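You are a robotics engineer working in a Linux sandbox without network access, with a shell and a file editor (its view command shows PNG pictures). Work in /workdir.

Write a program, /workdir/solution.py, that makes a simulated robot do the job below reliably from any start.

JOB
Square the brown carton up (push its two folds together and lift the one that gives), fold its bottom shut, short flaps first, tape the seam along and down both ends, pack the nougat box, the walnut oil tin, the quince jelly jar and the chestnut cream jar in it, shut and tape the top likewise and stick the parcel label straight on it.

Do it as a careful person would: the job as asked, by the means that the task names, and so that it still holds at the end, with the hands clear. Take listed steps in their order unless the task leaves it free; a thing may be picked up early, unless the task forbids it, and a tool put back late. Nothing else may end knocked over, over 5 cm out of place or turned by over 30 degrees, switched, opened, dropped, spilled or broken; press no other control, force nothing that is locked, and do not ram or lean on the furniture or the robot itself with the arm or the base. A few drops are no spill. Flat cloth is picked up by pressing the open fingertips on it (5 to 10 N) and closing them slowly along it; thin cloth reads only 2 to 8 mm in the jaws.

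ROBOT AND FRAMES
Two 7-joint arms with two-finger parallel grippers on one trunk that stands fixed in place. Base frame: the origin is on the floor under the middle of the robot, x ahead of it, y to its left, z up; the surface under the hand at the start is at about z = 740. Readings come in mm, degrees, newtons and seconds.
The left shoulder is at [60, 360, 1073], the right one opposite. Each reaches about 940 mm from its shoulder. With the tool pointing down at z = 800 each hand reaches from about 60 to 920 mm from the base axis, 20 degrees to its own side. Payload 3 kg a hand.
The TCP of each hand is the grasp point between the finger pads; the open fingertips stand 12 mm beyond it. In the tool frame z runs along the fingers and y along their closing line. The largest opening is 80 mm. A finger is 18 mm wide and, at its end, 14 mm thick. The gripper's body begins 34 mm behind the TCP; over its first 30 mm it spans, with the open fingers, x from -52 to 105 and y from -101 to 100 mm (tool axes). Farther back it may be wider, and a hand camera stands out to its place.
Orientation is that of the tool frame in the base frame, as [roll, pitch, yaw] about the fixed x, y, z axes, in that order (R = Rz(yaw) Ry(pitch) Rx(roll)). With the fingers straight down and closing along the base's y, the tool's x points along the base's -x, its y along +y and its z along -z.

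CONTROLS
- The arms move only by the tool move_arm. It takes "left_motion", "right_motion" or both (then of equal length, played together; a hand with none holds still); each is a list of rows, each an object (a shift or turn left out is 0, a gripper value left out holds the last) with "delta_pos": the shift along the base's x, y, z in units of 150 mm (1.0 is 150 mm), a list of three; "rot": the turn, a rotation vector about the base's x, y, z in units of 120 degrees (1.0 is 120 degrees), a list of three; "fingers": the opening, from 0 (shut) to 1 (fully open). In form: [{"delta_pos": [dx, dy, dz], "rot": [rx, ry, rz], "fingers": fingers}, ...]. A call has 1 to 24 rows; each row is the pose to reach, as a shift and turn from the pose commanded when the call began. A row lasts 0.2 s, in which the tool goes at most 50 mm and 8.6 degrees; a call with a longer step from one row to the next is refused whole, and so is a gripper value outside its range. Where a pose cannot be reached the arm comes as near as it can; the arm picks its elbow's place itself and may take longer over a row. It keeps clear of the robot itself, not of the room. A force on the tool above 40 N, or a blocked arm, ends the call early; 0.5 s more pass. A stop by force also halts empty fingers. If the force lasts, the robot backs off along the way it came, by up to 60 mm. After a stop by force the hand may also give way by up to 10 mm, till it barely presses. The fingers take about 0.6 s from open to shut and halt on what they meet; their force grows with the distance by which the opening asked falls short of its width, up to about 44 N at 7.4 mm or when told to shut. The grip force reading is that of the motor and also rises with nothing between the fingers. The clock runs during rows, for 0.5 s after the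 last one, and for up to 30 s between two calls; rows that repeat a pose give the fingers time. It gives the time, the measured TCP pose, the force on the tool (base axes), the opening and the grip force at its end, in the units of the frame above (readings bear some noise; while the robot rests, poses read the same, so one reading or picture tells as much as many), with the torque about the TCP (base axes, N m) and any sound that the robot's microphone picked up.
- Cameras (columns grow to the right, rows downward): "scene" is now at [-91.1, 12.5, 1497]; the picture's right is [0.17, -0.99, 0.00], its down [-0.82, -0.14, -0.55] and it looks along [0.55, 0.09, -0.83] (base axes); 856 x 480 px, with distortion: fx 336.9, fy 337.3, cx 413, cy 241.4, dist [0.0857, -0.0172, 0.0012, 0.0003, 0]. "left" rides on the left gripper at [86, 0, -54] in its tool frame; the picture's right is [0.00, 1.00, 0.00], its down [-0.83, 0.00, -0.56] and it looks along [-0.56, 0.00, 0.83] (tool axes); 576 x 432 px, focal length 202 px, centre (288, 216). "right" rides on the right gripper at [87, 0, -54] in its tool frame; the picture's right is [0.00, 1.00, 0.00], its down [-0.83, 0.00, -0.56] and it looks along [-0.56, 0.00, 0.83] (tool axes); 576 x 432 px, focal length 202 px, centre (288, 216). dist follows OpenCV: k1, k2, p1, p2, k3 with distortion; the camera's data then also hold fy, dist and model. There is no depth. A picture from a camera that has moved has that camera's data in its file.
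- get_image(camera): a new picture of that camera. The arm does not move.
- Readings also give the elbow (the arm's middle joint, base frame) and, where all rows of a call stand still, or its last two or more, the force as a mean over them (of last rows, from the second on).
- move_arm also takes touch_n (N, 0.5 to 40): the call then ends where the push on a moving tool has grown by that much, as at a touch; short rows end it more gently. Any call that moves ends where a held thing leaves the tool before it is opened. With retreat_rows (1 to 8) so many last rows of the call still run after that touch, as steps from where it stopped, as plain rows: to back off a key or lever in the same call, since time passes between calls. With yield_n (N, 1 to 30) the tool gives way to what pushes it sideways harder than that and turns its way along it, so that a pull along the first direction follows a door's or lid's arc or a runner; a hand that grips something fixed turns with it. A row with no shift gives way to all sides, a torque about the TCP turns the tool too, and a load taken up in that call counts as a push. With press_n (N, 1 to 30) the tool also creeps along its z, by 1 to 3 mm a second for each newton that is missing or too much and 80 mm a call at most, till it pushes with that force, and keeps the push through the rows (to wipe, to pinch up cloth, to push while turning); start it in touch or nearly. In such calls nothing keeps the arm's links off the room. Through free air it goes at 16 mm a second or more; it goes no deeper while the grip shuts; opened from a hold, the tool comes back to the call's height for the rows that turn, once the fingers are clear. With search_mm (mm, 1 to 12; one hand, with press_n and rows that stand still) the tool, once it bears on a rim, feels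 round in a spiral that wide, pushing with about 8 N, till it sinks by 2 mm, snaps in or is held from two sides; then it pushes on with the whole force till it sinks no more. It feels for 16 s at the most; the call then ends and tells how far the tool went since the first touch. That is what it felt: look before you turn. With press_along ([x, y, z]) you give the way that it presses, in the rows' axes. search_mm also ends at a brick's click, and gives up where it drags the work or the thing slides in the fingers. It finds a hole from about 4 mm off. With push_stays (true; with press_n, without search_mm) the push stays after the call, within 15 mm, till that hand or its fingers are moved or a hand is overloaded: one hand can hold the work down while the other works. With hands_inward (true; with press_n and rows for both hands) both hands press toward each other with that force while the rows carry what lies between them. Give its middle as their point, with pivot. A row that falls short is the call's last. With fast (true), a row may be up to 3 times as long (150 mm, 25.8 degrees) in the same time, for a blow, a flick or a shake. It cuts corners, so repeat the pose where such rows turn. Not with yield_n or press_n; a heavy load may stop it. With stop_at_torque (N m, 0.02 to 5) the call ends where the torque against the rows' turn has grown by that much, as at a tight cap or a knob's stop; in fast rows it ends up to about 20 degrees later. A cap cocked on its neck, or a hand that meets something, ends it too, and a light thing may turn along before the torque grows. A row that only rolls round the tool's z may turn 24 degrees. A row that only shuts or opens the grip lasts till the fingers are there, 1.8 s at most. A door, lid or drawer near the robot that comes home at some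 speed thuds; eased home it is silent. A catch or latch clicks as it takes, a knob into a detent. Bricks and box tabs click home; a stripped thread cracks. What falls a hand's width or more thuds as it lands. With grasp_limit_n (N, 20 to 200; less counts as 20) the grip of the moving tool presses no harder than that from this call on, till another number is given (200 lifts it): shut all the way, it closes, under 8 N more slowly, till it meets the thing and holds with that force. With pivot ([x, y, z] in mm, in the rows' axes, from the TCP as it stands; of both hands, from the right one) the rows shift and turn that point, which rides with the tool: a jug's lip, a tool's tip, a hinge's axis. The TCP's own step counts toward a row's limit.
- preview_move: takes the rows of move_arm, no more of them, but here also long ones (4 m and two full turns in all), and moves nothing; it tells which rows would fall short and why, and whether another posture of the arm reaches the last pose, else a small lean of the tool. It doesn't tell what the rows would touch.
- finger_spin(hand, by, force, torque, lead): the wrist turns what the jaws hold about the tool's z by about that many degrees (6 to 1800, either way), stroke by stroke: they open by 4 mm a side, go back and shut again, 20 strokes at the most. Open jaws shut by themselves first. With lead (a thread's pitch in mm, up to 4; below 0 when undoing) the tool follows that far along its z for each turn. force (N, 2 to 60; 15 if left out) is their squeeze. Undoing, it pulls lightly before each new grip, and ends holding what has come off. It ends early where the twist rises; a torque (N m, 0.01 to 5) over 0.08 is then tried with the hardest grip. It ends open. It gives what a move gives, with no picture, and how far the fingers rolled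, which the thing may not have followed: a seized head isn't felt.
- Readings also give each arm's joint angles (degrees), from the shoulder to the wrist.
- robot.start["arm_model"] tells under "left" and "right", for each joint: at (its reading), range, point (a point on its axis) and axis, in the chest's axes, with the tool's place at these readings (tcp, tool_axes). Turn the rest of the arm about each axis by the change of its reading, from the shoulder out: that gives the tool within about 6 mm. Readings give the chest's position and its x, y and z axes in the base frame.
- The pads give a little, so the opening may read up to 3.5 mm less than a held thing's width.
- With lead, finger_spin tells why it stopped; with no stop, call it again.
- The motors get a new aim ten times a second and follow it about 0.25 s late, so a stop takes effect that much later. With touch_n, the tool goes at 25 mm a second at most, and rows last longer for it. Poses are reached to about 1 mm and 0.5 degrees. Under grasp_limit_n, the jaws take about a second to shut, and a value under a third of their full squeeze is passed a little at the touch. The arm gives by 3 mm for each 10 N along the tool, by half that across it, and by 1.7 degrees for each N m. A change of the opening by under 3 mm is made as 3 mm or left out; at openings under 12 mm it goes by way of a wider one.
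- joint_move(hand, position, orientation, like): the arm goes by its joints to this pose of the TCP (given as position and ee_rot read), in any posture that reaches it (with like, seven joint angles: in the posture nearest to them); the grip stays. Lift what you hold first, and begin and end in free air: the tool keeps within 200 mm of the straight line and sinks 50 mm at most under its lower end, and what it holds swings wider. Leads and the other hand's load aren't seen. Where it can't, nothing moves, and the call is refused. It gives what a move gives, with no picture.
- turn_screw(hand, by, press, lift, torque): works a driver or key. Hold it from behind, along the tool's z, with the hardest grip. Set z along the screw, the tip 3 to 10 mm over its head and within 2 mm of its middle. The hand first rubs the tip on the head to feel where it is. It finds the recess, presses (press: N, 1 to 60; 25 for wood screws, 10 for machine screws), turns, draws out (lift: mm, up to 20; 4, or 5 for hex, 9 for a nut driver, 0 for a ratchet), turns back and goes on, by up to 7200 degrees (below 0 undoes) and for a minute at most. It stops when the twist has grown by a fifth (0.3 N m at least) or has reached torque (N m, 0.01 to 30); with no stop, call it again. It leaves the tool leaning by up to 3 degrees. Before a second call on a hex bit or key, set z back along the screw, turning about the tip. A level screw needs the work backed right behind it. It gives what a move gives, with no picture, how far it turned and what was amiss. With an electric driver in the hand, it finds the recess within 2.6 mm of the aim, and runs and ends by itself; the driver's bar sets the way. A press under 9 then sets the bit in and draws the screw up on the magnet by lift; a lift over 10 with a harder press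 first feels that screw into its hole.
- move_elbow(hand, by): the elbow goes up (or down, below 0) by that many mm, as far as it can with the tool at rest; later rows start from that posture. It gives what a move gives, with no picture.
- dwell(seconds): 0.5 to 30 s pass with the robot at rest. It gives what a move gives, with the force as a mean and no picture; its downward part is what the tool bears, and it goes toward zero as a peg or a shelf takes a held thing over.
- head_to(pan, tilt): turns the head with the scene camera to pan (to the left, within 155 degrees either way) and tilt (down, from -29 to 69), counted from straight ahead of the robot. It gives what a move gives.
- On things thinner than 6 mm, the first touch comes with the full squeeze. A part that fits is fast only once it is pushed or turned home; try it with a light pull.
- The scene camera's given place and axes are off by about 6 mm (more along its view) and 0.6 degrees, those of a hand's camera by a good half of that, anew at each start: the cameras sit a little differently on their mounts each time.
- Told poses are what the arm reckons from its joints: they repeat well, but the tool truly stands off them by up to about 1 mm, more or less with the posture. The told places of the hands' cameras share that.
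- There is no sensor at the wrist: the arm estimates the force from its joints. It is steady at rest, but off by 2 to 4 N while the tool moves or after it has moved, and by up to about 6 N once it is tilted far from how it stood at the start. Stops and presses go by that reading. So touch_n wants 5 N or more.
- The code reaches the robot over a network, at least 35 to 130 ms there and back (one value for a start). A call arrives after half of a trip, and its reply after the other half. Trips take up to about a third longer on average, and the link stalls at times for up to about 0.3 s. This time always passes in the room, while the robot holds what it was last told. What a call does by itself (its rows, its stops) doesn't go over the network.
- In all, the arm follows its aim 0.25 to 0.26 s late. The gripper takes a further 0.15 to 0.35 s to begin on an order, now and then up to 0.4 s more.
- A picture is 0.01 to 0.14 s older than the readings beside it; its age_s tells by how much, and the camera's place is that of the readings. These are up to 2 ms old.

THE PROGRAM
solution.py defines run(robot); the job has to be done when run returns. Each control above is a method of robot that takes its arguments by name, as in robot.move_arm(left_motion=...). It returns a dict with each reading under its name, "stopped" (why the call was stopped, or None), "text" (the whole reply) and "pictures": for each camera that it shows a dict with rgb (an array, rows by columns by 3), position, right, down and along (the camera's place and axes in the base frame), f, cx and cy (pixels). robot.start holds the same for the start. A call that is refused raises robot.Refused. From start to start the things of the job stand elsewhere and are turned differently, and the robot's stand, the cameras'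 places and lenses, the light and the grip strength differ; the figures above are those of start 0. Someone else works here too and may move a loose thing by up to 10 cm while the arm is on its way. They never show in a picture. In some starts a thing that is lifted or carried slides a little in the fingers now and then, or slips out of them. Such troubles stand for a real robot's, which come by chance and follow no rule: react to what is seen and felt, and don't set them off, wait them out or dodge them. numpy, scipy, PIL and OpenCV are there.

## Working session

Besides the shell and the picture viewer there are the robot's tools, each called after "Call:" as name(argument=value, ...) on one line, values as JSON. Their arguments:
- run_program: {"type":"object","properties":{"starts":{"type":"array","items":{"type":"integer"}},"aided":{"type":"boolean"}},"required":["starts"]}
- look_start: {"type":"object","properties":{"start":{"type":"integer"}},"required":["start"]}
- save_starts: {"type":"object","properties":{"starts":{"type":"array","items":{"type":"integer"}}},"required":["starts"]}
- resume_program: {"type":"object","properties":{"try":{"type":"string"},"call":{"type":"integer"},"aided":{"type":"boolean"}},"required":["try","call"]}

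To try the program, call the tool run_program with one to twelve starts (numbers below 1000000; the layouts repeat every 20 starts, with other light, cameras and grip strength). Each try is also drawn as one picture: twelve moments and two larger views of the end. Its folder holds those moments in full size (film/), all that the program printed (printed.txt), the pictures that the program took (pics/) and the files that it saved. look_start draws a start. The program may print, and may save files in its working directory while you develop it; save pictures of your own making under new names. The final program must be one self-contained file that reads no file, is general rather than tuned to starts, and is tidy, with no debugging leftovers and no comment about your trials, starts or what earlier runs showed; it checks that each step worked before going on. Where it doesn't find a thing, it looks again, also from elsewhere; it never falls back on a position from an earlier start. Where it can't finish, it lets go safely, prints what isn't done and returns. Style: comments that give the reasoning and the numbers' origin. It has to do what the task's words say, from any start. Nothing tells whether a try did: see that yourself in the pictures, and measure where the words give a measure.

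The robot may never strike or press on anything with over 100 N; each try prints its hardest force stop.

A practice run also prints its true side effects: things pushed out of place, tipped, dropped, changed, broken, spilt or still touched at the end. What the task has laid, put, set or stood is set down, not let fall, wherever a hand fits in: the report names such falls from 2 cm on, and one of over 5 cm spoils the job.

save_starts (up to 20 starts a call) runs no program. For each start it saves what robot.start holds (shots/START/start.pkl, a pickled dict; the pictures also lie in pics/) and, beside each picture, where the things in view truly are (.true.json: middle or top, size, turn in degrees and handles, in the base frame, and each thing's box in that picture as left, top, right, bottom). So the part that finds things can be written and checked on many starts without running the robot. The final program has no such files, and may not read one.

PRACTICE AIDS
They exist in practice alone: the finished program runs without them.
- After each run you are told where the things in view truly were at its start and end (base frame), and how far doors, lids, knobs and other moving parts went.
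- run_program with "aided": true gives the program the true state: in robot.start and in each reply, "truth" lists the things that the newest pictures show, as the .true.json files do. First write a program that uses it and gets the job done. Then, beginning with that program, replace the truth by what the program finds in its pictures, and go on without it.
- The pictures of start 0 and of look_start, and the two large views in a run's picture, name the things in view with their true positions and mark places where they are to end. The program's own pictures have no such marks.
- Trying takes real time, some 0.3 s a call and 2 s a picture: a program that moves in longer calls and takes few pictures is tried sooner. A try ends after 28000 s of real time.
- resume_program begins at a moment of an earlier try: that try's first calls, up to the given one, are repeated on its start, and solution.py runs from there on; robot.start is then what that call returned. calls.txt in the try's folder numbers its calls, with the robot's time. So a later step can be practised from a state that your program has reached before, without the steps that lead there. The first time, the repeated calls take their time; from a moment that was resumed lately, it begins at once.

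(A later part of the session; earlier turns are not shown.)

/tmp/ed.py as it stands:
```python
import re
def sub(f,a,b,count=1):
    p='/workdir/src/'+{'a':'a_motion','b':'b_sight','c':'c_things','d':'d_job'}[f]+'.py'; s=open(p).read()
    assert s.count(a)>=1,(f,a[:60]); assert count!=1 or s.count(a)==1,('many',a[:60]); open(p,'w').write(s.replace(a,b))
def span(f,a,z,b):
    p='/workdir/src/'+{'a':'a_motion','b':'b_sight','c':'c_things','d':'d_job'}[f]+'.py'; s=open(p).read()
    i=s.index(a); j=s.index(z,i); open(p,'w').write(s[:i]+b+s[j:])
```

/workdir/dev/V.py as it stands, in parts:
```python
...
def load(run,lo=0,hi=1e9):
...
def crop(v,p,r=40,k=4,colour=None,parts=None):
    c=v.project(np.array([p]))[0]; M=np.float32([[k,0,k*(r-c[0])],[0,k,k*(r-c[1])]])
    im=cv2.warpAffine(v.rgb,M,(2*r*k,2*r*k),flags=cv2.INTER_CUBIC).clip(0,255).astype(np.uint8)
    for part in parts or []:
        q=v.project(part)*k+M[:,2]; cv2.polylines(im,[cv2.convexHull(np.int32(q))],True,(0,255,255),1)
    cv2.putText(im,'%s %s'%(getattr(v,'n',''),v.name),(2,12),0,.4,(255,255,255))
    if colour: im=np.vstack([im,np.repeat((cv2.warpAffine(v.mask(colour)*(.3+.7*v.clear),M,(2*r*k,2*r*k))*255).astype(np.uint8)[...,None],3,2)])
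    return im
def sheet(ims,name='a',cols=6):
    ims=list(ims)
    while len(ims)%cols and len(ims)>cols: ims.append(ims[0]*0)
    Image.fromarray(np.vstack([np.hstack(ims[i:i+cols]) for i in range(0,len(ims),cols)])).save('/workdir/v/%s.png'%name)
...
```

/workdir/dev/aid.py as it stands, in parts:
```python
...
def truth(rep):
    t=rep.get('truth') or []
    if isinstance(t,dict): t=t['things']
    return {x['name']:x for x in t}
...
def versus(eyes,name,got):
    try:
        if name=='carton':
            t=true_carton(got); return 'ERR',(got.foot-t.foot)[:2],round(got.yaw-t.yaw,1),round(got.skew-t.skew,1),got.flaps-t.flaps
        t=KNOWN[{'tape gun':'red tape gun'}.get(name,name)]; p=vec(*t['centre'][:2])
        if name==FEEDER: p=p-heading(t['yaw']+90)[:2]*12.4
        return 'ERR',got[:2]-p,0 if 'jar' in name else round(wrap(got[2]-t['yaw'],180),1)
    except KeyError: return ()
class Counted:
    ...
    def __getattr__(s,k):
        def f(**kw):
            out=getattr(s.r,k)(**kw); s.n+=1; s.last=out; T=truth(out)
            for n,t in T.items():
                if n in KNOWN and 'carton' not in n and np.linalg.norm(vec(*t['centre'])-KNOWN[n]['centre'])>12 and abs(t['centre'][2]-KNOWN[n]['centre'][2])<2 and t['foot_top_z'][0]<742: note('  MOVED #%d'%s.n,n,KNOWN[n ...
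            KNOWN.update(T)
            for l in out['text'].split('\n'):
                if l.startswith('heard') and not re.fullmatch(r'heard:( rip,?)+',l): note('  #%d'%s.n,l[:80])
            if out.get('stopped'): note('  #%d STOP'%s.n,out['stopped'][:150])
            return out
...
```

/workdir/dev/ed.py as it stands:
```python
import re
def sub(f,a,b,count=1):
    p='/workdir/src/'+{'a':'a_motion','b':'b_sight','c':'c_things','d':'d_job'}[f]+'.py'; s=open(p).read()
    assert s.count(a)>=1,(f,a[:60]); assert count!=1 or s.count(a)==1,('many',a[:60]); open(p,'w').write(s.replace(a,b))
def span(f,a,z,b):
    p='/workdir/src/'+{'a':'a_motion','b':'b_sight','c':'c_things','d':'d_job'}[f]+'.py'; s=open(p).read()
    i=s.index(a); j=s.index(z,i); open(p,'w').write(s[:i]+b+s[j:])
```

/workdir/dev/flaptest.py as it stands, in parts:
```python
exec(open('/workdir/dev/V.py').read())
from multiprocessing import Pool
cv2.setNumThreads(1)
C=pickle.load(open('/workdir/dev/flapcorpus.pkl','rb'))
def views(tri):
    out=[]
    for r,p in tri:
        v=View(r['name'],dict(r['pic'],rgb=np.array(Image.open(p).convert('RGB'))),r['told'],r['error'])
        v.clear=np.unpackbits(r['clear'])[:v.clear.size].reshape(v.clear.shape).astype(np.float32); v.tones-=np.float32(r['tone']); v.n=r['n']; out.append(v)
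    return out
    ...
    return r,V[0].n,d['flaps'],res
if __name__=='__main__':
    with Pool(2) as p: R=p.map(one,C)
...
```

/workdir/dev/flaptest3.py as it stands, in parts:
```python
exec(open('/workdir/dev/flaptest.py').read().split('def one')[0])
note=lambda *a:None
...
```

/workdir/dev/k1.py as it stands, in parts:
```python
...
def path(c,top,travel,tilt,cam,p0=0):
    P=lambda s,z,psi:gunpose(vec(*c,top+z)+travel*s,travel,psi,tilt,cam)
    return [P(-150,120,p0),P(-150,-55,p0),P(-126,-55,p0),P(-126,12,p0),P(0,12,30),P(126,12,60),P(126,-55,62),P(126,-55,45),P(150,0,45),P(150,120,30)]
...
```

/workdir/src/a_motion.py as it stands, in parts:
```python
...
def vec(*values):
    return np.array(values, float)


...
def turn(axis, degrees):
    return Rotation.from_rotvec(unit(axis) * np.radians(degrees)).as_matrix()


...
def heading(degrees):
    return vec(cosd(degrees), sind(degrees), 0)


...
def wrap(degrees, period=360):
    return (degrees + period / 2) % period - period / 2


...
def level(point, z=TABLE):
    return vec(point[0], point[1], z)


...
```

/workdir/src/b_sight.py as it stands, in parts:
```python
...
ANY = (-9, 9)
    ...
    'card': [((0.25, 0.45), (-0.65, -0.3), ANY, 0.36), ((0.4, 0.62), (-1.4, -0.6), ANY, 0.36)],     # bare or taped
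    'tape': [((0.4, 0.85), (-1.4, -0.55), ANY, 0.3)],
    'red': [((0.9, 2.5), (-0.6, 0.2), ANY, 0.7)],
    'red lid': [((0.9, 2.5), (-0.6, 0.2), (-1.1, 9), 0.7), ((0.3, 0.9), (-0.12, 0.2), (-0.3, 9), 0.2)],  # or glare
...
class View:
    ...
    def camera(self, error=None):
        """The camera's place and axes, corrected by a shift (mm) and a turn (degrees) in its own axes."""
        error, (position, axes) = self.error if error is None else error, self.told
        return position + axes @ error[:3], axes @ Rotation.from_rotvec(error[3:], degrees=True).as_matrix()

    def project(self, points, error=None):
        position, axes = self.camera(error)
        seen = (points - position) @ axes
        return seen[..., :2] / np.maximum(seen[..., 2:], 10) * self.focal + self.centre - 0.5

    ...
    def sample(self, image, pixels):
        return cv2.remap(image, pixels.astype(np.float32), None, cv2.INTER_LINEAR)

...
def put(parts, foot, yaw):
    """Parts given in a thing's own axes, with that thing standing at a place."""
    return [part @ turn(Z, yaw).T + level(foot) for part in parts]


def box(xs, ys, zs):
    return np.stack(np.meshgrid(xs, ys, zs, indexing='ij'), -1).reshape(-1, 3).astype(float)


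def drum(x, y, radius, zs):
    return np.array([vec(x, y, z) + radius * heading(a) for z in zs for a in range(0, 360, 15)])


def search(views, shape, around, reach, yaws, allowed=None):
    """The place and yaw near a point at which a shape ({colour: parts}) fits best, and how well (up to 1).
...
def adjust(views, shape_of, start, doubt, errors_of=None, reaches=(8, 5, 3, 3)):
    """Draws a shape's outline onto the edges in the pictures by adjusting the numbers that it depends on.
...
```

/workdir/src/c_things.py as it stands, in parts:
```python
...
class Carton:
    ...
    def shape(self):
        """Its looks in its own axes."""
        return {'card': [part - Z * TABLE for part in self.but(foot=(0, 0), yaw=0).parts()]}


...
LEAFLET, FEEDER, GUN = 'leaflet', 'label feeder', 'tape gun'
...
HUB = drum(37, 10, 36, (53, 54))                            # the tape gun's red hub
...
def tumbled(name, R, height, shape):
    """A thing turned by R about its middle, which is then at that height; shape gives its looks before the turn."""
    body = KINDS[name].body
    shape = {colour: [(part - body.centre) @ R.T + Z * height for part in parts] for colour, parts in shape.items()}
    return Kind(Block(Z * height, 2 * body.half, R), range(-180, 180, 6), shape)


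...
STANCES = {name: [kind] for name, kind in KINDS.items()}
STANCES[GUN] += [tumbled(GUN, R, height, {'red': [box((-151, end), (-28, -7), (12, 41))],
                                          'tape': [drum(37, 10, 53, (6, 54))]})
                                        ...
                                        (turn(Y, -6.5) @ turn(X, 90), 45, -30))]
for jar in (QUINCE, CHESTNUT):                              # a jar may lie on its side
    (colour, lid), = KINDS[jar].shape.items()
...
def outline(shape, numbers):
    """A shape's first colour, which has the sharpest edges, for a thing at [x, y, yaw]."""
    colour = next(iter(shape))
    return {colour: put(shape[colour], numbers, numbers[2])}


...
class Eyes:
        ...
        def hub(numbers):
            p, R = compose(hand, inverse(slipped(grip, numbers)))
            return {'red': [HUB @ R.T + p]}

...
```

```bash
cd /workdir; cat dev/drops.py | head -30; cat > /tmp/a.py <<'E'
exec(open('/workdir/dev/V.py').read())
V=load('107_start73',470,500)
ims=[]
for v in V:
    g=v.truth['red tape gun']; print(v.n,v.name,g['centre'],g['yaw'],g['tilt'],g['foot_top_z'])
    if v.name=='right' and len(ims)<4:
        K=STANCES[GUN][1]
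        ims.append(np.vstack([crop(v,vec(*g['centre']),r=150,k=1,colour='red',parts=put(sum(K.shape.values(),[]),g['centre'],g['yaw'])),crop(v,vec(*g['centre']),r=150,k=1,colour='tape')]))
sheet(ims,cols=4)
E
python3 /tmp/a.py; grep -n "^#\?4[4-9][0-9] \|^4[4-9][0-9]" runs/107_start73/calls.txt | cut -c1-60 | sed -n '1p;20p;30p;40p;50p;60p'
```

```text
"""what became of each dropped thing"""
import sys,glob,re,pickle,numpy as np
for d in sorted(glob.glob('/workdir/runs/%s*'%sys.argv[1])):
    L=open(d+'/log.txt').read().split('\n'); f=open(d+'/views.pkl','rb'); R=[]
    while len(R)<700:
        try: r=pickle.load(f); R.append((r['n'],pickle.loads(r['truth'])))
        except EOFError: break
    ev=[]
    for i,l in enumerate(L):
        m=re.match(r'DROP (\w+ \w+).*? (\w+) (\d+) #(\d+) (\[.*\])',l)
        if m: ev.append((int(m[4]),m[1],m[2]+m[3],m[5],i))
        elif 'STOP' in l and 'left the tool' in l and not any('DROP' in x for x in L[i:i+3]): ev.append((int(re.search(r'#(\d+)',l)[1]),'tape gun' if 'right hand' in l else 'left','REAL','',i))
    for n,name,how,at,i in ev[:8]:
        T=next((t for k,t in R if k>n+12),None) or R[-1][1]; g=next((v for k,v in T.items() if name in k),None)
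        nxt=next((int(re.search(r'#(\d+)',x)[1]) for x in L[i:] if x.startswith(('ACT','DONE','=='))),-1)
        print(d[-2:],n,name[:6],how,re.sub(r'\.? +',' ',at),'->',g and (np.round(g['centre']).astype(int).tolist(),g['yaw'],g['tilt']),'next act +%d'%(nxt-n))
471 left [612.0, -689.0, 767.0] 171.0 176 [728.0, 807.0]
473 right [612.0, -689.0, 767.0] 171.0 176 [728.0, 807.0]
476 right [612.0, -689.0, 767.0] 171.0 176 [728.0, 807.0]
478 scene [612.0, -689.0, 767.0] 171.0 176 [728.0, 807.0]
483 right [614.0, -708.0, 768.0] 169.0 174 [725.0, 810.0]
486 right [614.0, -709.0, 767.0] 169.0 176 [727.0, 808.0]
491 right [615.0, -718.0, 767.0] 167.0 174 [725.0, 810.0]
497 right [616.0, -725.0, 767.0] 166.0 176 [727.0, 808.0]
440:440 827.7 s get_image
459:459 865.9 s joint_move
469:469 873.1 s get_image
479:479 894.2 s joint_move
489:489 925.0 s move_arm
499:499 952.9 s move_arm
```

View /workdir/v/a.png

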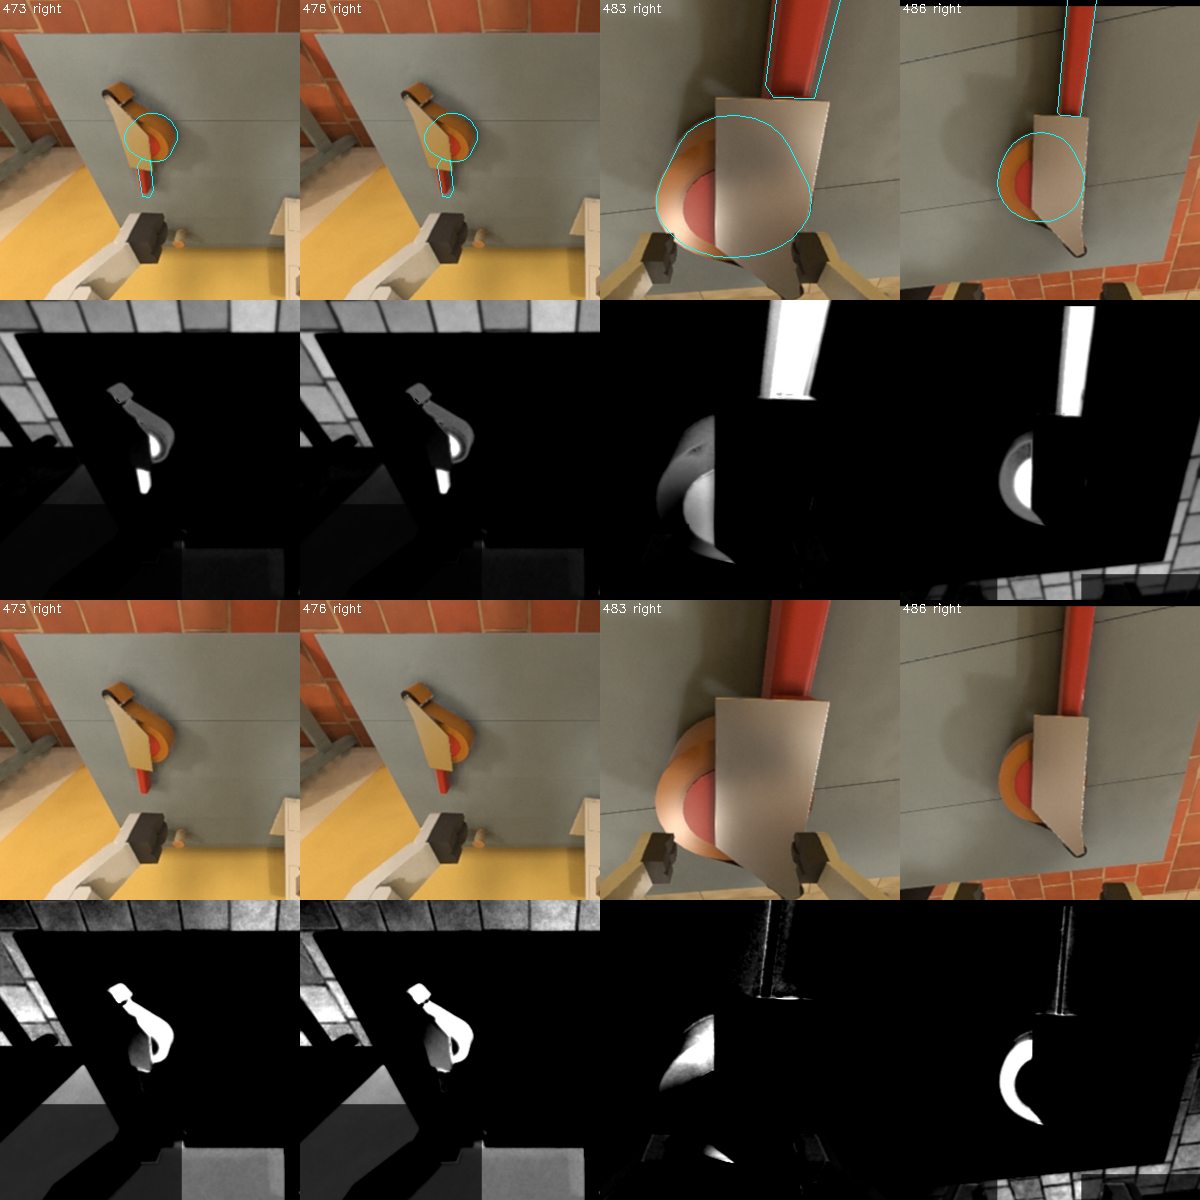

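```bash
cd /workdir; cat > dev/guncorpus.py <<'E'
exec(open('/workdir/dev/V.py').read())
out=[]
for d in sorted(glob.glob('/workdir/runs/*_start*')):
    r=os.path.basename(d)
    if int(r[:3])<96 or not os.path.exists(d+'/views.pkl'): continue
    f=open(d+'/views.pkl','rb'); recs=[]
    while True:
        try: recs.append(pickle.load(f))
        except EOFError: break
    pics=sorted(glob.glob(d+'/pics/*.png'),key=lambda p:int(os.path.basename(p).split('_')[0]))
    if len(pics)<len(recs): print(r,'pics',len(pics),len(recs)); 
    # pictures are numbered by call
    byn={}
    for p in pics: b=os.path.basename(p); byn[int(b.split('_')[0])]=p
    pairs=list(zip(recs[::-1],pics[::-1]))[::-1] if len(pics)>=len(recs) else []
    cnt={}; seen=[]
    for i,(rec,p) in enumerate(pairs):
        if rec['name']!='right' or 'right' not in p: continue
        g=pickle.loads(rec['truth']).get('red tape gun')
        if not g or not 750<g['centre'][2]<800 or g['tilt']<30: continue
        key=np.r_[g['centre'],rec['told'][0],g['yaw']]
        if any(np.abs(key-k).max()<25 for k in seen): continue
        seen.append(key); s='up' if g['tilt']>160 else 'edge'
        if cnt.get(s,0)>=25: continue
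        cnt[s]=cnt.get(s,0)+1
        grp=[(rec,p)]
        if i>1 and [x[0]['name'] for x in pairs[i-2:i]]==['scene','left']: grp=pairs[i-2:i+1]
        elif i+1<len(pairs) and pairs[i+1][0]['name']=='scene' and pairs[i+1][0]['n']==rec['n']+2: grp=pairs[i:i+2]
        out.append((r,[(dict(a,truth=None),b) for a,b in grp],g))
    if cnt: print(r,cnt,end='; ',flush=True)
pickle.dump(out,open('/workdir/dev/guncorpus.pkl','wb')); print(len(out))
E
python3 dev/guncorpus.py; ls runs/107_start73/pics | wc -l; ls runs/107_start73/pics | sort -n | sed -n '1,3p;200,203p'; sed -i "s/g\['yaw'\]/g.get('yaw')/; s/g\['tilt'\]/g.get('tilt')/" dev/drops.py; python3 dev/drops.py 107 | grep tape
```

```text
101_start36 {'edge': 25}; 103_start36 {'edge': 1}; 107_start72 {'up': 21, 'edge': 2}; 107_start73 {'up': 25}; 107_start74 {'edge': 2}; 107_start75 {'edge': 2}; 107_start80 {'edge': 4}; 107_start82 {'edge': 2}; 84
2932
000_left.json
000_left.png
000_right.json
604_scene.png
606_left.json
606_left.png
608_right.json
71 74 tape g carry_gun17 [ 512 -686 802.] -> ([506, -637, 769], 94.0, 0) next act +46
71 94 tape g carry_gun34 [ 504 -760 802.] -> ([510, -790, 769], -109.0, 0) next act +26
72 446 tape g lay_strip114 [ 556 -336 1156.] -> ([667, -556, 767], -49.0, 176) next act +208
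72 480 tape g REAL  -> ([396, -790, 767], 176.0, 174) next act +174
72 1509 tape g lay_strip139 [ 588 -549 943.] -> ([673, -495, 789], 165.0, 90) next act +200
72 1613 tape g REAL  -> ([698, -478, 767], -179.0, 176) next act +96
73 328 tape g REAL  -> ([608, -484, 767], 152.0, 176) next act +68
73 329 tape g REAL  -> ([608, -484, 767], 152.0, 176) next act +67
73 443 tape g lay_strip132 [ 593 -542 942.] -> ([612, -689, 767], 171.0, 176) next act +395
74 74 tape g carry_gun5 [ 416 -633 803.] -> ([447, -628, 769], -4.0, 0) next act +27
74 1058 tape g lay_strip23 [ 606 -614 937.] -> ([657, -652, 789], -162.0, 90) next act +92
75 940 tape g REAL  -> ([634, -371, 789], 162.0, 90) next act +93
75 1050 tape g lay_strip18 [ 575 -590 922.] -> ([550, -555, 769], -141.0, 0) next act +61
75 1431 tape g REAL  -> ([511, -687, 769], -154.0, 0) next act +28
76 105 tape g REAL  -> ([411, -529, 769], 54.0, 0) next act +44
76 122 tape g REAL  -> ([453, -589, 769], 3.0, 0) next act +27
76 1049 tape g lay_strip47 [ 604 -389 937.] -> ([384, -760, 769], -170.0, 0) next act +65
77 73 tape g carry_gun5 [ 550 -492 803.] -> ([588, -485, 769], -4.0, 0) next act +52
77 95 tape g carry_gun36 [ 490 -684 773.] -> ([592, -485, 769], -4.0, 0) next act +30
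77 1135 tape g carry_gun15 [ 521 -576 802.] -> ([491, -554, 769], 108.0, 0) next act +51
77 1156 tape g carry_gun25 [ 562 -450 778.] -> ([492, -556, 769], 108.0, 0) next act +30
78 462 tape g lay_strip125 [ 641 -458 1046.] -> ([383, -813, 769], -168.0, 1) next act +516
78 6273 tape g REAL  -> ([383, -813, 769], -168.0, 1) next act +518
79 506 tape g lay_strip25 [ 719 -419 1000.] -> ([523, -745, 770], -167.0, 3) next act +436
80 74 tape g carry_gun16 [ 410 -581 802.] -> ([402, -529, 769], 83.0, 0) next act +27
80 432 tape g REAL  -> ([629, -528, 789], 163.0, 90) next act +137
81 346 tape g lay_strip102 [ 492 -274 1102.] -> ([555, -313, 769], 85.0, 0) next act +80
82 288 tape g lay_strip52 [ 618 -396 1061.] -> ([665, -522, 789], 109.0, 90) next act +74
```

```bash
cd /workdir; ls runs/107_start78 | head -20; for s in 78 79; do grep -m1 "^station" runs/107_start$s/log.txt; n=$(grep -n -m1 "^DROP tape gun lay" runs/107_start$s/log.txt | cut -d: -f1); sed -n "$((n-4)),$((n+14))p" runs/107_start$s/log.txt | grep -v "^  plan\|check " | cut -c1-140; done; cat > /tmp/a.py <<'E'
exec(open('/workdir/dev/V.py').read())
ims=[]
for r,lo,hi in(('107_start78',462,490),('107_start79',506,540)):
    d=glob.glob('/workdir/runs/%s*'%r)[0]
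    pics=sorted(glob.glob(d+'/pics/*.png'),key=lambda p:int(os.path.basename(p).split('_')[0]))
    f=open(d+'/views.pkl','rb'); k=0; got=[]
    recs=[]
    while True:
        try: recs.append(pickle.load(f)['n'])
        except EOFError: break
    for n,p in list(zip(recs[::-1],pics[::-1]))[::-1]:
        if lo<n<hi and 'left' not in p and len(got)<2: got.append(p)
    ims.append(np.hstack([np.array(Image.open(p).convert('RGB').resize((856 if 'scene' in p else 640,480))) for p in sorted(got,key=lambda p:'scene' in p)]))
Image.fromarray(np.vstack(ims)).save('/workdir/v/a.png')
E
python3 /tmp/a.py
```

```text
calls.txt
ck_1.pkl
ck_2.pkl
ck_3.pkl
ck_4.pkl
ck_5.pkl
ck_6.pkl
ck_7.pkl
film
film.png
log.txt
pics
printed.txt
solution.py
views.pkl
station [ 510. -290.  740.] table [ 705. -195.  740.]
  top 9.5
  #457 heard: snap
  hub [ 0.8 -1.  -1.7] 0.67
    gun in hand: centre err [ 1.   0.5 -2.1] roller side err 2.0 [-0. -4. -6.]
DROP tape gun lay_strip 125 #462 [ 641. -458. 1046.] 22.1
TROUBLE gun the held thing left the tool (practice)
  #467 heard: thud, thud
  #468 heard: thud
    tape right [31. 34. 36. 43.] 1.0
    tape scene [52. 63. 64. 68.] 1.0
    tape left [38. 55. 56. 66.] 1.0
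    tape right [59. 61. 65. 67.] 1.0
    tape right [46. 47. 50. 53.] 1.0
station [ 600. -220.  740.] table [ 845. -250.  740.]
  took tape gun 22.1 42.8 [0. 0. 3.]
  hub [0.4 1.9 1.5] 0.85
  hub [1.1 1.3 0.9] 0.78
    gun in hand: centre err [ 1.   0.2 -0.2] roller side err 1.3 [ 0. -2. -4.]
DROP tape gun lay_strip 25 #506 [ 719. -419. 1000.] 23.6
TROUBLE gun the held thing left the tool (practice)
  #511 heard: thud, thud
    tape right [-1. -1.  0. 39.] 1.0
    tape scene [-9. -1.  0. 71.] 1.0
    tape left [-1. -1.  1. 61.] 1.0
    tape right [-1. -1.  0. 65.] 1.0
```

View /workdir/v/a.png

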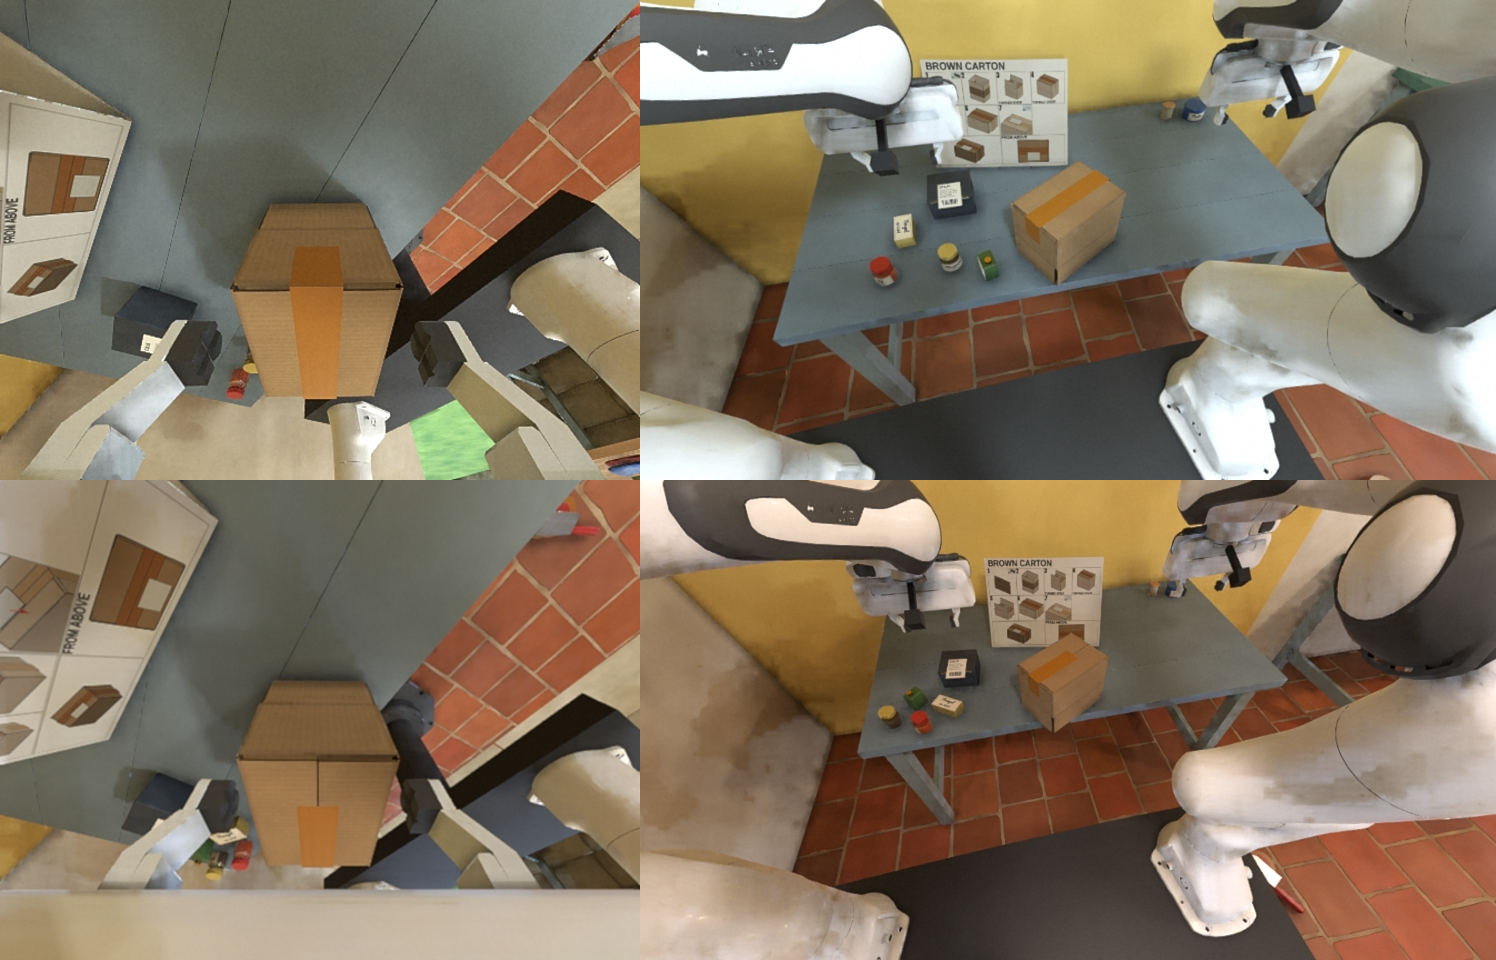

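```bash
cd /workdir; sed -n 460,470p runs/107_start78/calls.txt | cut -c1-200; sed -n 504,514p runs/107_start79/calls.txt | cut -c1-200; for s in 78 79; do n=$(grep -n -m1 "^DROP tape gun lay" runs/107_start$s/log.txt | cut -d: -f1); sed -n "$((n)),$((n+5))p" runs/107_start$s/log.txt| cut -c1-140; done; grep -h "does not sit" runs/*/log.txt runs/*/printed.txt | sort | uniq -c; grep -l "does not sit" runs/*/printed.txt | tr '\n' ' '
```

```text
460 856.5 s move_arm
461 857.7 s dwell
462 859.9 s move_arm
463 861.4 s move_arm
464 865.0 s move_arm
465 869.0 s move_arm
466 870.6 s move_arm
467 873.2 s move_arm
468 874.7 s move_arm
469 877.3 s move_arm
470 878.1 s move_arm
504 930.1 s move_arm
505 931.3 s dwell
506 932.5 s move_arm
507 934.1 s move_arm
508 937.4 s move_arm
509 941.4 s move_arm
510 942.9 s move_arm
511 945.1 s move_arm
512 946.5 s move_arm
513 949.0 s move_arm
514 949.8 s move_arm
DROP tape gun lay_strip 125 #462 [ 641. -458. 1046.] 22.1
TROUBLE gun the held thing left the tool (practice)
  plan right (12, True, array([-34.,  23.,  -1.,  78., -19.,  98., -47.]))
  #467 heard: thud, thud
  #468 heard: thud
  plan left (34, False, array([-31., -31.,   0., 140.,   0.,  71., -31.]))
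DROP tape gun lay_strip 25 #506 [ 719. -419. 1000.] 23.6
TROUBLE gun the held thing left the tool (practice)
  plan right (14, True, array([-44.,  32.,  31.,  67., -29., 107., -31.]))
  #511 heard: thud, thud
  plan left (34, False, array([-31., -31.,   0., 140.,   0.,  71., -31.]))
  plan right (34, False, array([-42., -25.,   4., 135.,   2.,  69., -40.]))
      1 TROUBLE tape the seam the tape gun does not sit in the hand as it should
      1 While trying to tape the seam: the tape gun does not sit in the hand as it should
runs/088_start29/printed.txt 
```

```bash
cd /workdir; cat > /tmp/a.py <<'E'
exec(open('/workdir/dev/flaptest.py').read().split('A=np')[0].replace("C=pickle.load(open('/workdir/dev/flapcorpus.pkl","C=pickle.load(open('/workdir/dev/guncorpus.pkl"))
ims=[]
L=[(np.linalg.norm(grp[0][0]['told'][0][:2]-g['centre'][:2]),r,grp,g) for r,grp,g in C if len(grp)==1 and g['tilt']>160]
for _,r,grp,g in sorted(L,key=lambda t:t[0])[:18:3]:
    v=views(grp)[0]; xs,ys=np.meshgrid(np.arange(-160,160,.6),np.arange(80,-80,-.6))
    P=np.stack([xs,ys,0*xs+54],-1)@turn(Z,g['yaw']).T+level(g['centre'])
    im=v.sample(v.rgb,v.project(P)).astype(np.uint8)
    for x in range(-150,160,50): cv2.line(im,(int((x+160)/.6),0),(int((x+160)/.6),300),(0,255,255),1)
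    for y in range(-50,60,25): cv2.line(im,(0,int((80-y)/.6)),(600,int((80-y)/.6)),(0,255,255),1)
    cv2.putText(im,'%s %d %s'%(r[-2:],v.n,(turn(Z,-g['yaw'])@(v.camera()[0]-level(g['centre']))).round()),(2,12),0,.4,(255,255,255)); ims.append(im)
sheet(ims,cols=2)
E
python3 /tmp/a.py
```

```text
(no output)
```

View /workdir/v/a.png

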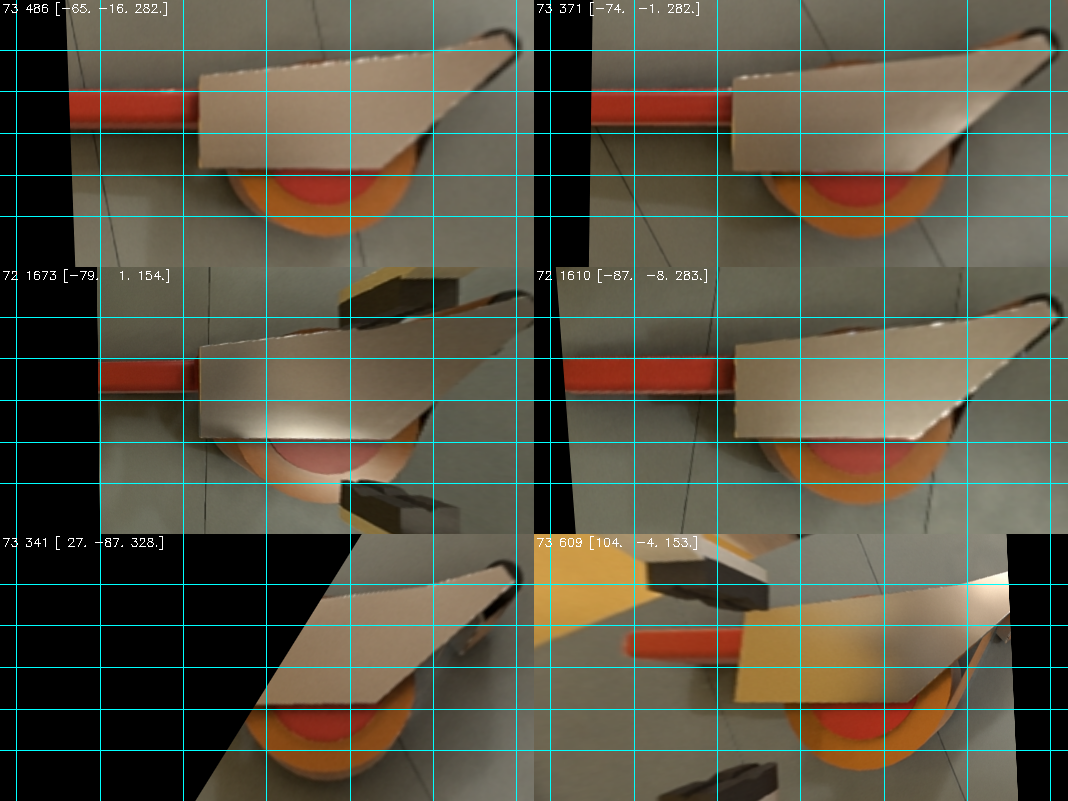

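```bash
cd /workdir; sed -i "s/ or g\['tilt'\]<30: continue/: continue/; s/s='up' if g\['tilt'\]>160 else 'edge'/s='up' if g['tilt']>160 else 'edge' if g['tilt']>30 else 'flat'/; s/if cnt.get(s,0)>=25: continue/if cnt.get(s,0)>={'up':25,'edge':10,'flat':2}[s] or s=='flat' and (rec['n']<60 or np.linalg.norm(rec['told'][0][:2]-g['centre'][:2])>(150 if cnt.get(s,0) else 350)): continue/" dev/guncorpus.py; python3 dev/guncorpus.py | tail -c 200; cat > dev/guntest.py <<'E'
exec(open('/workdir/dev/flaptest.py').read().split('A=np')[0].replace("flapcorpus","guncorpus"))
def one(a):
    i,(r,grp,g)=a; V=views(grp); out=[]; rng=np.random.default_rng(i); c=level(g['centre'])
    for kind in STANCES[GUN]:
        foot,yaw,score=search(V,kind.shape,c+rng.normal(0,10,3)*(1,1,0),130,kind.yaws)
        n,found=adjust(V,lambda n:outline(kind.shape,n),[*foot[:2],yaw],[10,10,6])
        out.append((score,found,*(turn(Z,-g['yaw'])@(level(n)-c))[:2],wrap(n[2]-g['yaw'])))
    s=1 if g['tilt']>160 else 0 if g['tilt']<30 else 2 if g['centre'][2]>787 else 3
    return r,V[-1].n,len(V),s,np.array(out),np.linalg.norm(V[-1 if len(V)==3 else 0].camera()[0]-g['centre'])
if __name__=='__main__':
    with Pool(2) as p: R=p.map(one,list(enumerate(C)))
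    for s in range(4):
        S=[r for r in R if r[3]==s]
        if not S: continue
        T=np.array([r[4][s] for r in S]); M=np.array([r[4][s,0]-np.delete(r[4][:,0]*(r[4][:,1]>.2),s).max() for r in S])
        print('stance',s,len(S),'score',np.percentile(T[:,0],[0,10,50]).round(2)*100,'found',np.percentile(T[:,1],[0,10,50]).round(2)*100,'margin',np.percentile(M,[0,10,50]).round(2)*100,'err90',np.percentile(np.abs(T[:,2:]),90,axis=0))
        for r,m in zip(S,M):
            if (m<.02 or np.abs(r[4][s,2:]).max()>12) and 'v' in sys.argv: print('  ',r[0],r[1],r[2],round(r[5]),(r[4][:,0]*100).round(),r[4][s,1:].round(1))
E
time python3 dev/guntest.py
```

```text
07_start76 {'flat': 2}; 107_start77 {'flat': 2}; 107_start78 {'flat': 2}; 107_start79 {'flat': 2}; 107_start80 {'flat': 2, 'edge': 4}; 107_start81 {'flat': 2}; 107_start82 {'flat': 2, 'edge': 2}; 126
stance 0 57 score [51. 55. 64.] found [68. 82. 88.] margin [ 2.  5. 14.] err90 [2.  1.9 1. ]
stance 1 46 score [ 7. 24. 40.] found [ 3. 22. 38.] margin [-4. -2.  2.] err90 [29.6 12.2  4.7]
stance 2 23 score [ 0.  4. 46.] found [ 0.  0. 60.] margin [0. 2. 8.] err90 [116.   45.7 142.8]
real	1m56.642s
user	3m38.190s
sys	0m1.081s
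```

```bash
cd /workdir; cat > /tmp/e.py <<'E'
exec(open('/workdir/dev/ed.py').read())
span('c','STANCES[GUN] += [tumbled(GUN','for jar in (QUINCE','''ROLL = drum(37, 10, 53, (6, 54))                            # upturned, the side plate hides it up to y = 22
STANCES[GUN] += [tumbled(GUN, R, height, {'red': [box((-151, end), (-28, -7), (12, 41))], 'roll': [roll]})
                 for R, height, end, roll in ((turn(X, 180), 29, -40, ROLL[ROLL[:, 1] > 22]),
                                              (turn(Y, -21) @ turn(X, -90), 50, -30, ROLL),
                                              (turn(Y, -6.5) @ turn(X, 90), 45, -30, ROLL))]
''')
sub('b',"""    'tape': [((0.4, 0.85), (-1.4, -0.55), ANY, 0.3)],
""","""    'roll': [((0.4, 0.85), (-1.4, -0.55), ANY, 0.3), ((0.5, 2.5), (-0.6, 0.2), ANY, 0.3)],           # tape or hub
""")
E
python3 /tmp/e.py; dev/rs >/dev/null; python3 dev/guntest.py v
```

```text
stance 0 57 score [51. 55. 64.] found [68. 82. 88.] margin [-4.  1.  8.] err90 [2.  1.9 1. ]
   101_start37 68 1 174 [54. 44. 53. 48.] [ 0.8 -2.2 -0.4 -0.1]
   101_start39 169 1 183 [56. 42. 55. 47.] [ 0.9 -0.7 -0.8 -0.3]
   101_start50 84 3 539 [72. 54. 71. 61.] [0.8 0.  2.7 0.5]
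   101_start50 94 1 176 [55. 43. 53. 47.] [ 0.9 -2.6  0.5 -0.1]
   101_start55 122 1 176 [55. 42. 58. 48.] [ 0.9 -1.5  1.6 -0.1]
   107_start75 146 1 178 [56. 41. 56. 44.] [ 0.9 -1.3  0.7 -0.1]
   107_start75 160 2 415 [70. 38. 53. 54.] [   0.9  -77.2  -99.2 -156.8]
   107_start77 67 1 173 [51. 41. 55. 47.] [ 1.  -1.2  0.7  0.2]
   107_start78 85 1 166 [55. 42. 57. 47.] [ 0.9 -2.8  0.1 -0.4]
   107_start79 155 1 181 [57. 40. 60. 52.] [ 0.9 -1.  -0.6 -0.1]
   107_start81 120 1 173 [54. 40. 54. 49.] [ 1.  -0.5 -0.2  0. ]
stance 1 46 score [ 7. 41. 52.] found [ 0. 22. 38.] margin [ 3.  8. 12.] err90 [19.   6.2  5.3]
   107_start72 485 2 460 [38. 60. 47. 35.] [  0.3 -14.9  -2.9   4.8]
   107_start72 493 3 449 [42. 60. 51. 44.] [ 0.5 13.  -8.6  7.4]
   107_start72 654 3 535 [37. 58. 47. 33.] [  0.4 -14.8  -6.5   4.2]
   107_start72 1557 2 447 [27. 53. 41. 34.] [  0.3 -14.8   0.5   5.4]
   107_start72 1668 2 438 [30. 56. 45. 38.] [  0.5 -18.   -0.9   1.4]
   107_start73 350 3 496 [24. 40. 31. 29.] [ 0.2 12.3 -5.4 -2.2]
   107_start73 456 1 426 [5. 7. 7. 6.] [  0.  158.  -61.8 171.6]
   107_start73 465 3 547 [35. 53. 50. 40.] [  0.3 -20.1   2.5   2.6]
   107_start73 505 2 530 [30. 53. 43. 36.] [  0.4 -30.1  -1.5   1.8]
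   107_start73 531 2 537 [30. 54. 44. 35.] [  0.4 -31.1   0.9   3.2]
   107_start73 565 3 482 [31. 55. 42. 35.] [ 0.2 12.6 -2.1  0.3]
   107_start73 623 2 526 [29. 51. 40. 32.] [  0.4 -30.6  -3.9  -0.8]
   107_start73 650 3 472 [31. 57. 44. 36.] [ 0.2 13.4  0.3  1. ]
   107_start73 658 3 637 [35. 55. 46. 36.] [ 0.4 16.7 -9.3 -0.1]
   107_start73 667 3 876 [33. 53. 47. 38.] [ 0.3 15.3 -2.1 -1.5]
stance 2 23 score [ 0.  4. 47.] found [ 0.  0. 61.] margin [0. 3. 8.] err90 [105.3  43.2  66.1]
   101_start36 479 1 330 [0. 0. 0. 0.] [  0.   99.6 -17.7 -35. ]
   101_start36 506 1 180 [20. 29. 36. 35.] [  0.1  57.1 -34.2 151.6]
   107_start72 1522 1 233 [ 6. 27. 11. 11.] [  0.  106.8  45.9 -15. ]
   107_start74 1071 1 330 [3. 1. 3. 4.] [   0.   -63.4 -123.5   71.9]
   107_start80 446 1 309 [3. 5. 2. 4.] [  0.  119.9  35.6 -43. ]
   107_start82 301 1 306 [14. 36. 23. 20.] [  0.  134.2 -45.2 107.4]
```

```bash
cd /workdir; cat > /tmp/e.py <<'E'
exec(open('/workdir/dev/ed.py').read())
span('c','ROLL = drum(37','for jar in (QUINCE','''# Upturned, its side plate hides all of the roll but a crescent of tape, and a part of the hub.
STANCES[GUN].append(tumbled(GUN, turn(X, 180), 29, {
    'red': [box((-151, -40), (-28, -7), (12, 41)), HUB[HUB[:, 1] > 22] - Z * 48],
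    'tape': [np.array([vec(37, 10, z) + r * heading(a + b) for b in (0, 15, 30) for r, z in ((36, 6), (53, 6), (53, 54))])
             for a in range(15, 165, 30)]}))
STANCES[GUN] += [tumbled(GUN, R, height, {'red': [box((-151, -30), (-28, -7), (12, 41))],
                                          'tape': [drum(37, 10, 53, (6, 54))]})
                 for R, height in ((turn(Y, -21) @ turn(X, -90), 50), (turn(Y, -6.5) @ turn(X, 90), 45))]
''')
sub('b',"""    'roll': [((0.4, 0.85), (-1.4, -0.55), ANY, 0.3), ((0.5, 2.5), (-0.6, 0.2), ANY, 0.3)],           # tape or hub
""","""    'tape': [((0.4, 0.85), (-1.4, -0.55), ANY, 0.3)],
""")
E
python3 /tmp/e.py; dev/rs >/dev/null; python3 dev/guntest.py v
```

```text
stance 0 57 score [51. 55. 64.] found [68. 82. 88.] margin [ 2.  8. 16.] err90 [2.  1.9 1. ]
   107_start75 160 2 415 [70. 46. 43. 44.] [   0.9  -77.2  -99.2 -156.8]
   107_start77 67 1 173 [51. 39. 49. 45.] [ 1.  -1.2  0.7  0.2]
stance 1 46 score [ 7. 35. 52.] found [ 0. 35. 47.] margin [-7.  6. 15.] err90 [7.2 3.4 6.1]
   107_start72 475 1 154 [20. 34. 28. 32.] [ 0.4  2.8 -0.9  0. ]
   107_start72 1607 1 154 [19. 20. 27. 25.] [0.4 4.1 1.2 2.5]
   107_start72 1673 1 149 [17. 25. 22. 20.] [   0.    43.  -114.8  -67. ]
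   107_start73 456 1 426 [5. 7. 7. 6.] [  0.  167.6 -77.8 177.9]
stance 2 23 score [ 0.  4. 46.] found [ 0.  0. 60.] margin [0. 3. 8.] err90 [116.   45.7 142.8]
   101_start36 479 1 330 [0. 0. 0. 0.] [  0.  118.3  57.6  85. ]
   101_start36 506 1 180 [20. 28. 35. 34.] [  0.1  57.1 -34.2 151.6]
   101_start36 518 1 180 [21. 25. 35. 32.] [  0.   78.5 -17.6 153.1]
   101_start36 579 1 180 [18. 24. 37. 34.] [  0.   82.5 -27.5 156. ]
   107_start72 1522 1 233 [ 6. 26. 11. 11.] [  0.  106.8  45.9 -15. ]
   107_start74 1071 1 330 [3. 2. 3. 4.] [   0.   -63.4 -123.5   71.9]
   107_start80 446 1 309 [3. 6. 2. 4.] [  0.  119.9  35.6 -43. ]
   107_start82 301 1 306 [14. 33. 23. 20.] [  0.  134.2 -45.2 107.4]
```

```bash
cd /workdir; for s in 76 75 72; do grep -n "STOP" runs/107_start$s/log.txt | grep -v "left the tool" | cut -c1-170; done; n=$(grep -n "STOP" runs/107_start76/log.txt | grep -v "left the tool" | head -1 | cut -d: -f1); sed -n "$((n-22)),$((n+50))p" runs/107_start76/log.txt | grep -v "^  plan\|check " | cut -c1-150
```

```text
43:  #84 STOP stopped in row 5 (right hand): the force on the tool passed its limit at 40 N (the readings are from after the stop); the commanded pose is now the me
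46:  #88 STOP stopped in row 5 (right hand): the force on the tool passed its limit at 40 N (the readings are from after the stop); the commanded pose is now the me
707:  #975 STOP stopped in row 4 (right hand): the force on the tool passed its limit at 50 N (the readings are from after the stop); the commanded pose is now the me
709:  #977 STOP stopped in row 4 (right hand): the force on the tool passed its limit at 49 N (the readings are from after the stop); the commanded pose is now the me
38:  #71 STOP stopped in row 1 (left hand): the force on the tool passed its limit at 40 N (the readings are from after the stop); the commanded pose is now the mea
319:  #454 STOP stopped in row 3 (right hand): the force on the tool passed its limit at 52 N (the readings are from after the stop); the commanded pose is now the me
calibrated [-0.3  7.9  7.6  0.3 -0.4 -0.3 -2.7  2.7  0.5 -0.   0.2 -0.   1.6  3.1 -4.7 -0.1 -0.1 -0.2] 0.91
  spot leaflet [ 733.2 -150.1  -90.1] 0.47 0.96 ERR [-0.8 -0.1] -0.1
  spot label feeder [518.8 160.2 -89.8] 0.6 0.97 ERR [0.2 0.2] 0.2
  spot tape gun [ 413.4 -475.9    9.8] 0.68 0.76 ERR [-0.6  0.1] -0.2
  spot nougat box [394.5 266.6  74.9] 0.8 0.99 ERR [-0.5 -0.4] -0.1
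  spot walnut oil tin [291.6 267.8 107.3] 0.68 0.8 ERR [-0.4 -0.2] -0.7
  spot quince jelly jar [290.  109.7  -1.7] 0.68 0.58 ERR [ 0.  -0.3] 0
  spot chestnut cream jar [389.9 138.6  -2. ] 0.83 0.84 ERR [-0.1 -0.4] 0
station [ 480. -250.  740.] table [ 565. -155.  740.]
  spot tape gun [ 413.5 -475.5    9.7] 0.71 0.94 ERR [-0.5  0.5] -0.3
  best 24 5
  spot tape gun [ 413.6 -475.8   10. ] 0.59 0.93 ERR [-0.4  0.2] -0.0
  took tape gun 22.1 23.0 [-1. -1. -0.]
  MOVED #81 red tape gun [412.0, -475.0, 774.0] [446.0, -712.0, 773.0]
  MOVED #82 red tape gun [446.0, -712.0, 773.0] [445.0, -748.0, 773.0]
  #84 STOP stopped in row 5 (right hand): the force on the tool passed its limit at 40 N (the readings are from after the stop); the commanded pose is
TROUBLE gun stopped in row 5 (right hand): the force on the tool passed its limit at 40 N (the readings are from after the stop); the commanded pose i
  #88 STOP stopped in row 5 (right hand): the force on the tool passed its limit at 40 N (the readings are from after the stop); the commanded pose is
  spot tape gun [ 408.9 -476.8    9.8] 0.72 0.92 ERR [-0.1  0.2] -0.2 0
  spot tape gun [ 414.7 -507.8   12.3] 0.53 0.78 ERR [  5.7 -30.8] 2.3 1
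  spot tape gun [ 249.8 -528.7 -168. ] 0.52 0.48 ERR [-159.2  -51.7] 2.0 2
  spot tape gun [ 409.2 -494.7   10.9] 0.4 0.46 ERR [  0.2 -17.7] 0.9 3
  best 24 4
  spot tape gun [ 409.  -476.3   10.2] 0.58 0.96 ERR [-0.   0.7] 0.2 0
  spot tape gun [ 429.7 -507.5   10.3] 0.51 0.73 ERR [ 20.7 -30.5] 0.3 1
  spot tape gun [ 398.3 -499.8 -157.5] 0.48 0.33 ERR [-10.7 -22.8] 12.5 2
  spot tape gun [ 433.8 -477.1 -160.7] 0.48 0.12 ERR [24.8 -0.1] 9.3 3
  took tape gun 22.1 22.7 [-2. -1.  2.]
  #105 STOP stopped in row 11 (right hand): the held thing left the tool; the commanded pose is now the measured one
TROUBLE gun stopped in row 11 (right hand): the held thing left the tool; the commanded pose is now the measured one
  spot tape gun [ 411.3 -529.8   53.9] 0.75 0.97 ERR [ 0.3 -0.8] -0.1 0
  spot tape gun [ 308.2 -669.6 -126.3] 0.48 0.77 ERR [-102.8 -140.6] -0.3 1
  spot tape gun [ 407.8 -521.    65.5] 0.49 0.3 ERR [-3.2  8. ] 11.5 2
  spot tape gun [ 324.9 -680.2 -126.9] 0.4 0.4 ERR [ -86.1 -151.2] -0.9 3
  best 2 15
  spot tape gun [ 410.4 -529.5   53.8] 0.61 0.89 ERR [-0.6 -0.5] -0.2 0
  spot tape gun [ 447.  -536.2   54.5] 0.49 0.71 ERR [36.  -7.2] 0.5 1
  spot tape gun [ 411.7 -551.9 -117. ] 0.46 0.25 ERR [  0.7 -22.9] 9.0 2
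  spot tape gun [ 420.4 -509.7 -113.1] 0.46 0.24 ERR [ 9.4 19.3] 12.9 3
  took tape gun 22.1 22.3 [-2. -1. -2.]
  #122 STOP stopped in row 13 (right hand): the held thing left the tool; the commanded pose is now the measured one
TROUBLE gun stopped in row 13 (right hand): the held thing left the tool; the commanded pose is now the measured one
  spot tape gun [ 452.4 -588.8    2.8] 0.69 0.99 ERR [-0.6  0.2] -0.2 0
  spot tape gun [ 469.2 -619.8    4.4] 0.55 0.73 ERR [ 16.2 -30.8] 1.4 1
  spot tape gun [ 451.8 -591.1    9.6] 0.48 0.32 ERR [-1.2 -2.1] 6.6 2
  spot tape gun [ 450.7 -601.9    7.8] 0.42 0.35 ERR [ -2.3 -12.9] 4.8 3
  best 1 15
  spot tape gun [ 452.3 -588.6    2.7] 0.61 0.96 ERR [-0.7  0.4] -0.3 0
  spot tape gun [ 469.1 -622.     3.2] 0.49 0.71 ERR [ 16.1 -33. ] 0.2 1
  spot tape gun [ 435.7 -602.9 -169.4] 0.47 0.2 ERR [-17.3 -13.9] 7.6 2
  spot tape gun [ 479.5 -599.1 -163. ] 0.47 0.14 ERR [ 26.5 -10.1] 14.0 3
  took tape gun 22.1 22.7 [-3. -1. -0.]
  spot tape gun [ 440.4 -750.7 -164.8] 0.72 0.94 ERR [ 0.4 -0.7] 0.2 0
  spot tape gun [ 431.2 -718.8 -164. ] 0.4 0.92 ERR [-8.8 31.2] 1.0 1
  spot tape gun [ 439.  -740.1 -164.4] 0.37 0.49 ERR [-1.   9.9] 0.6 2
  spot tape gun [ 439.8 -736.7 -160.4] 0.39 0.41 ERR [-0.2 13.3] 4.6 3
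== 1 square the carton up #149 309s
ACT square the carton up go_on #149
```

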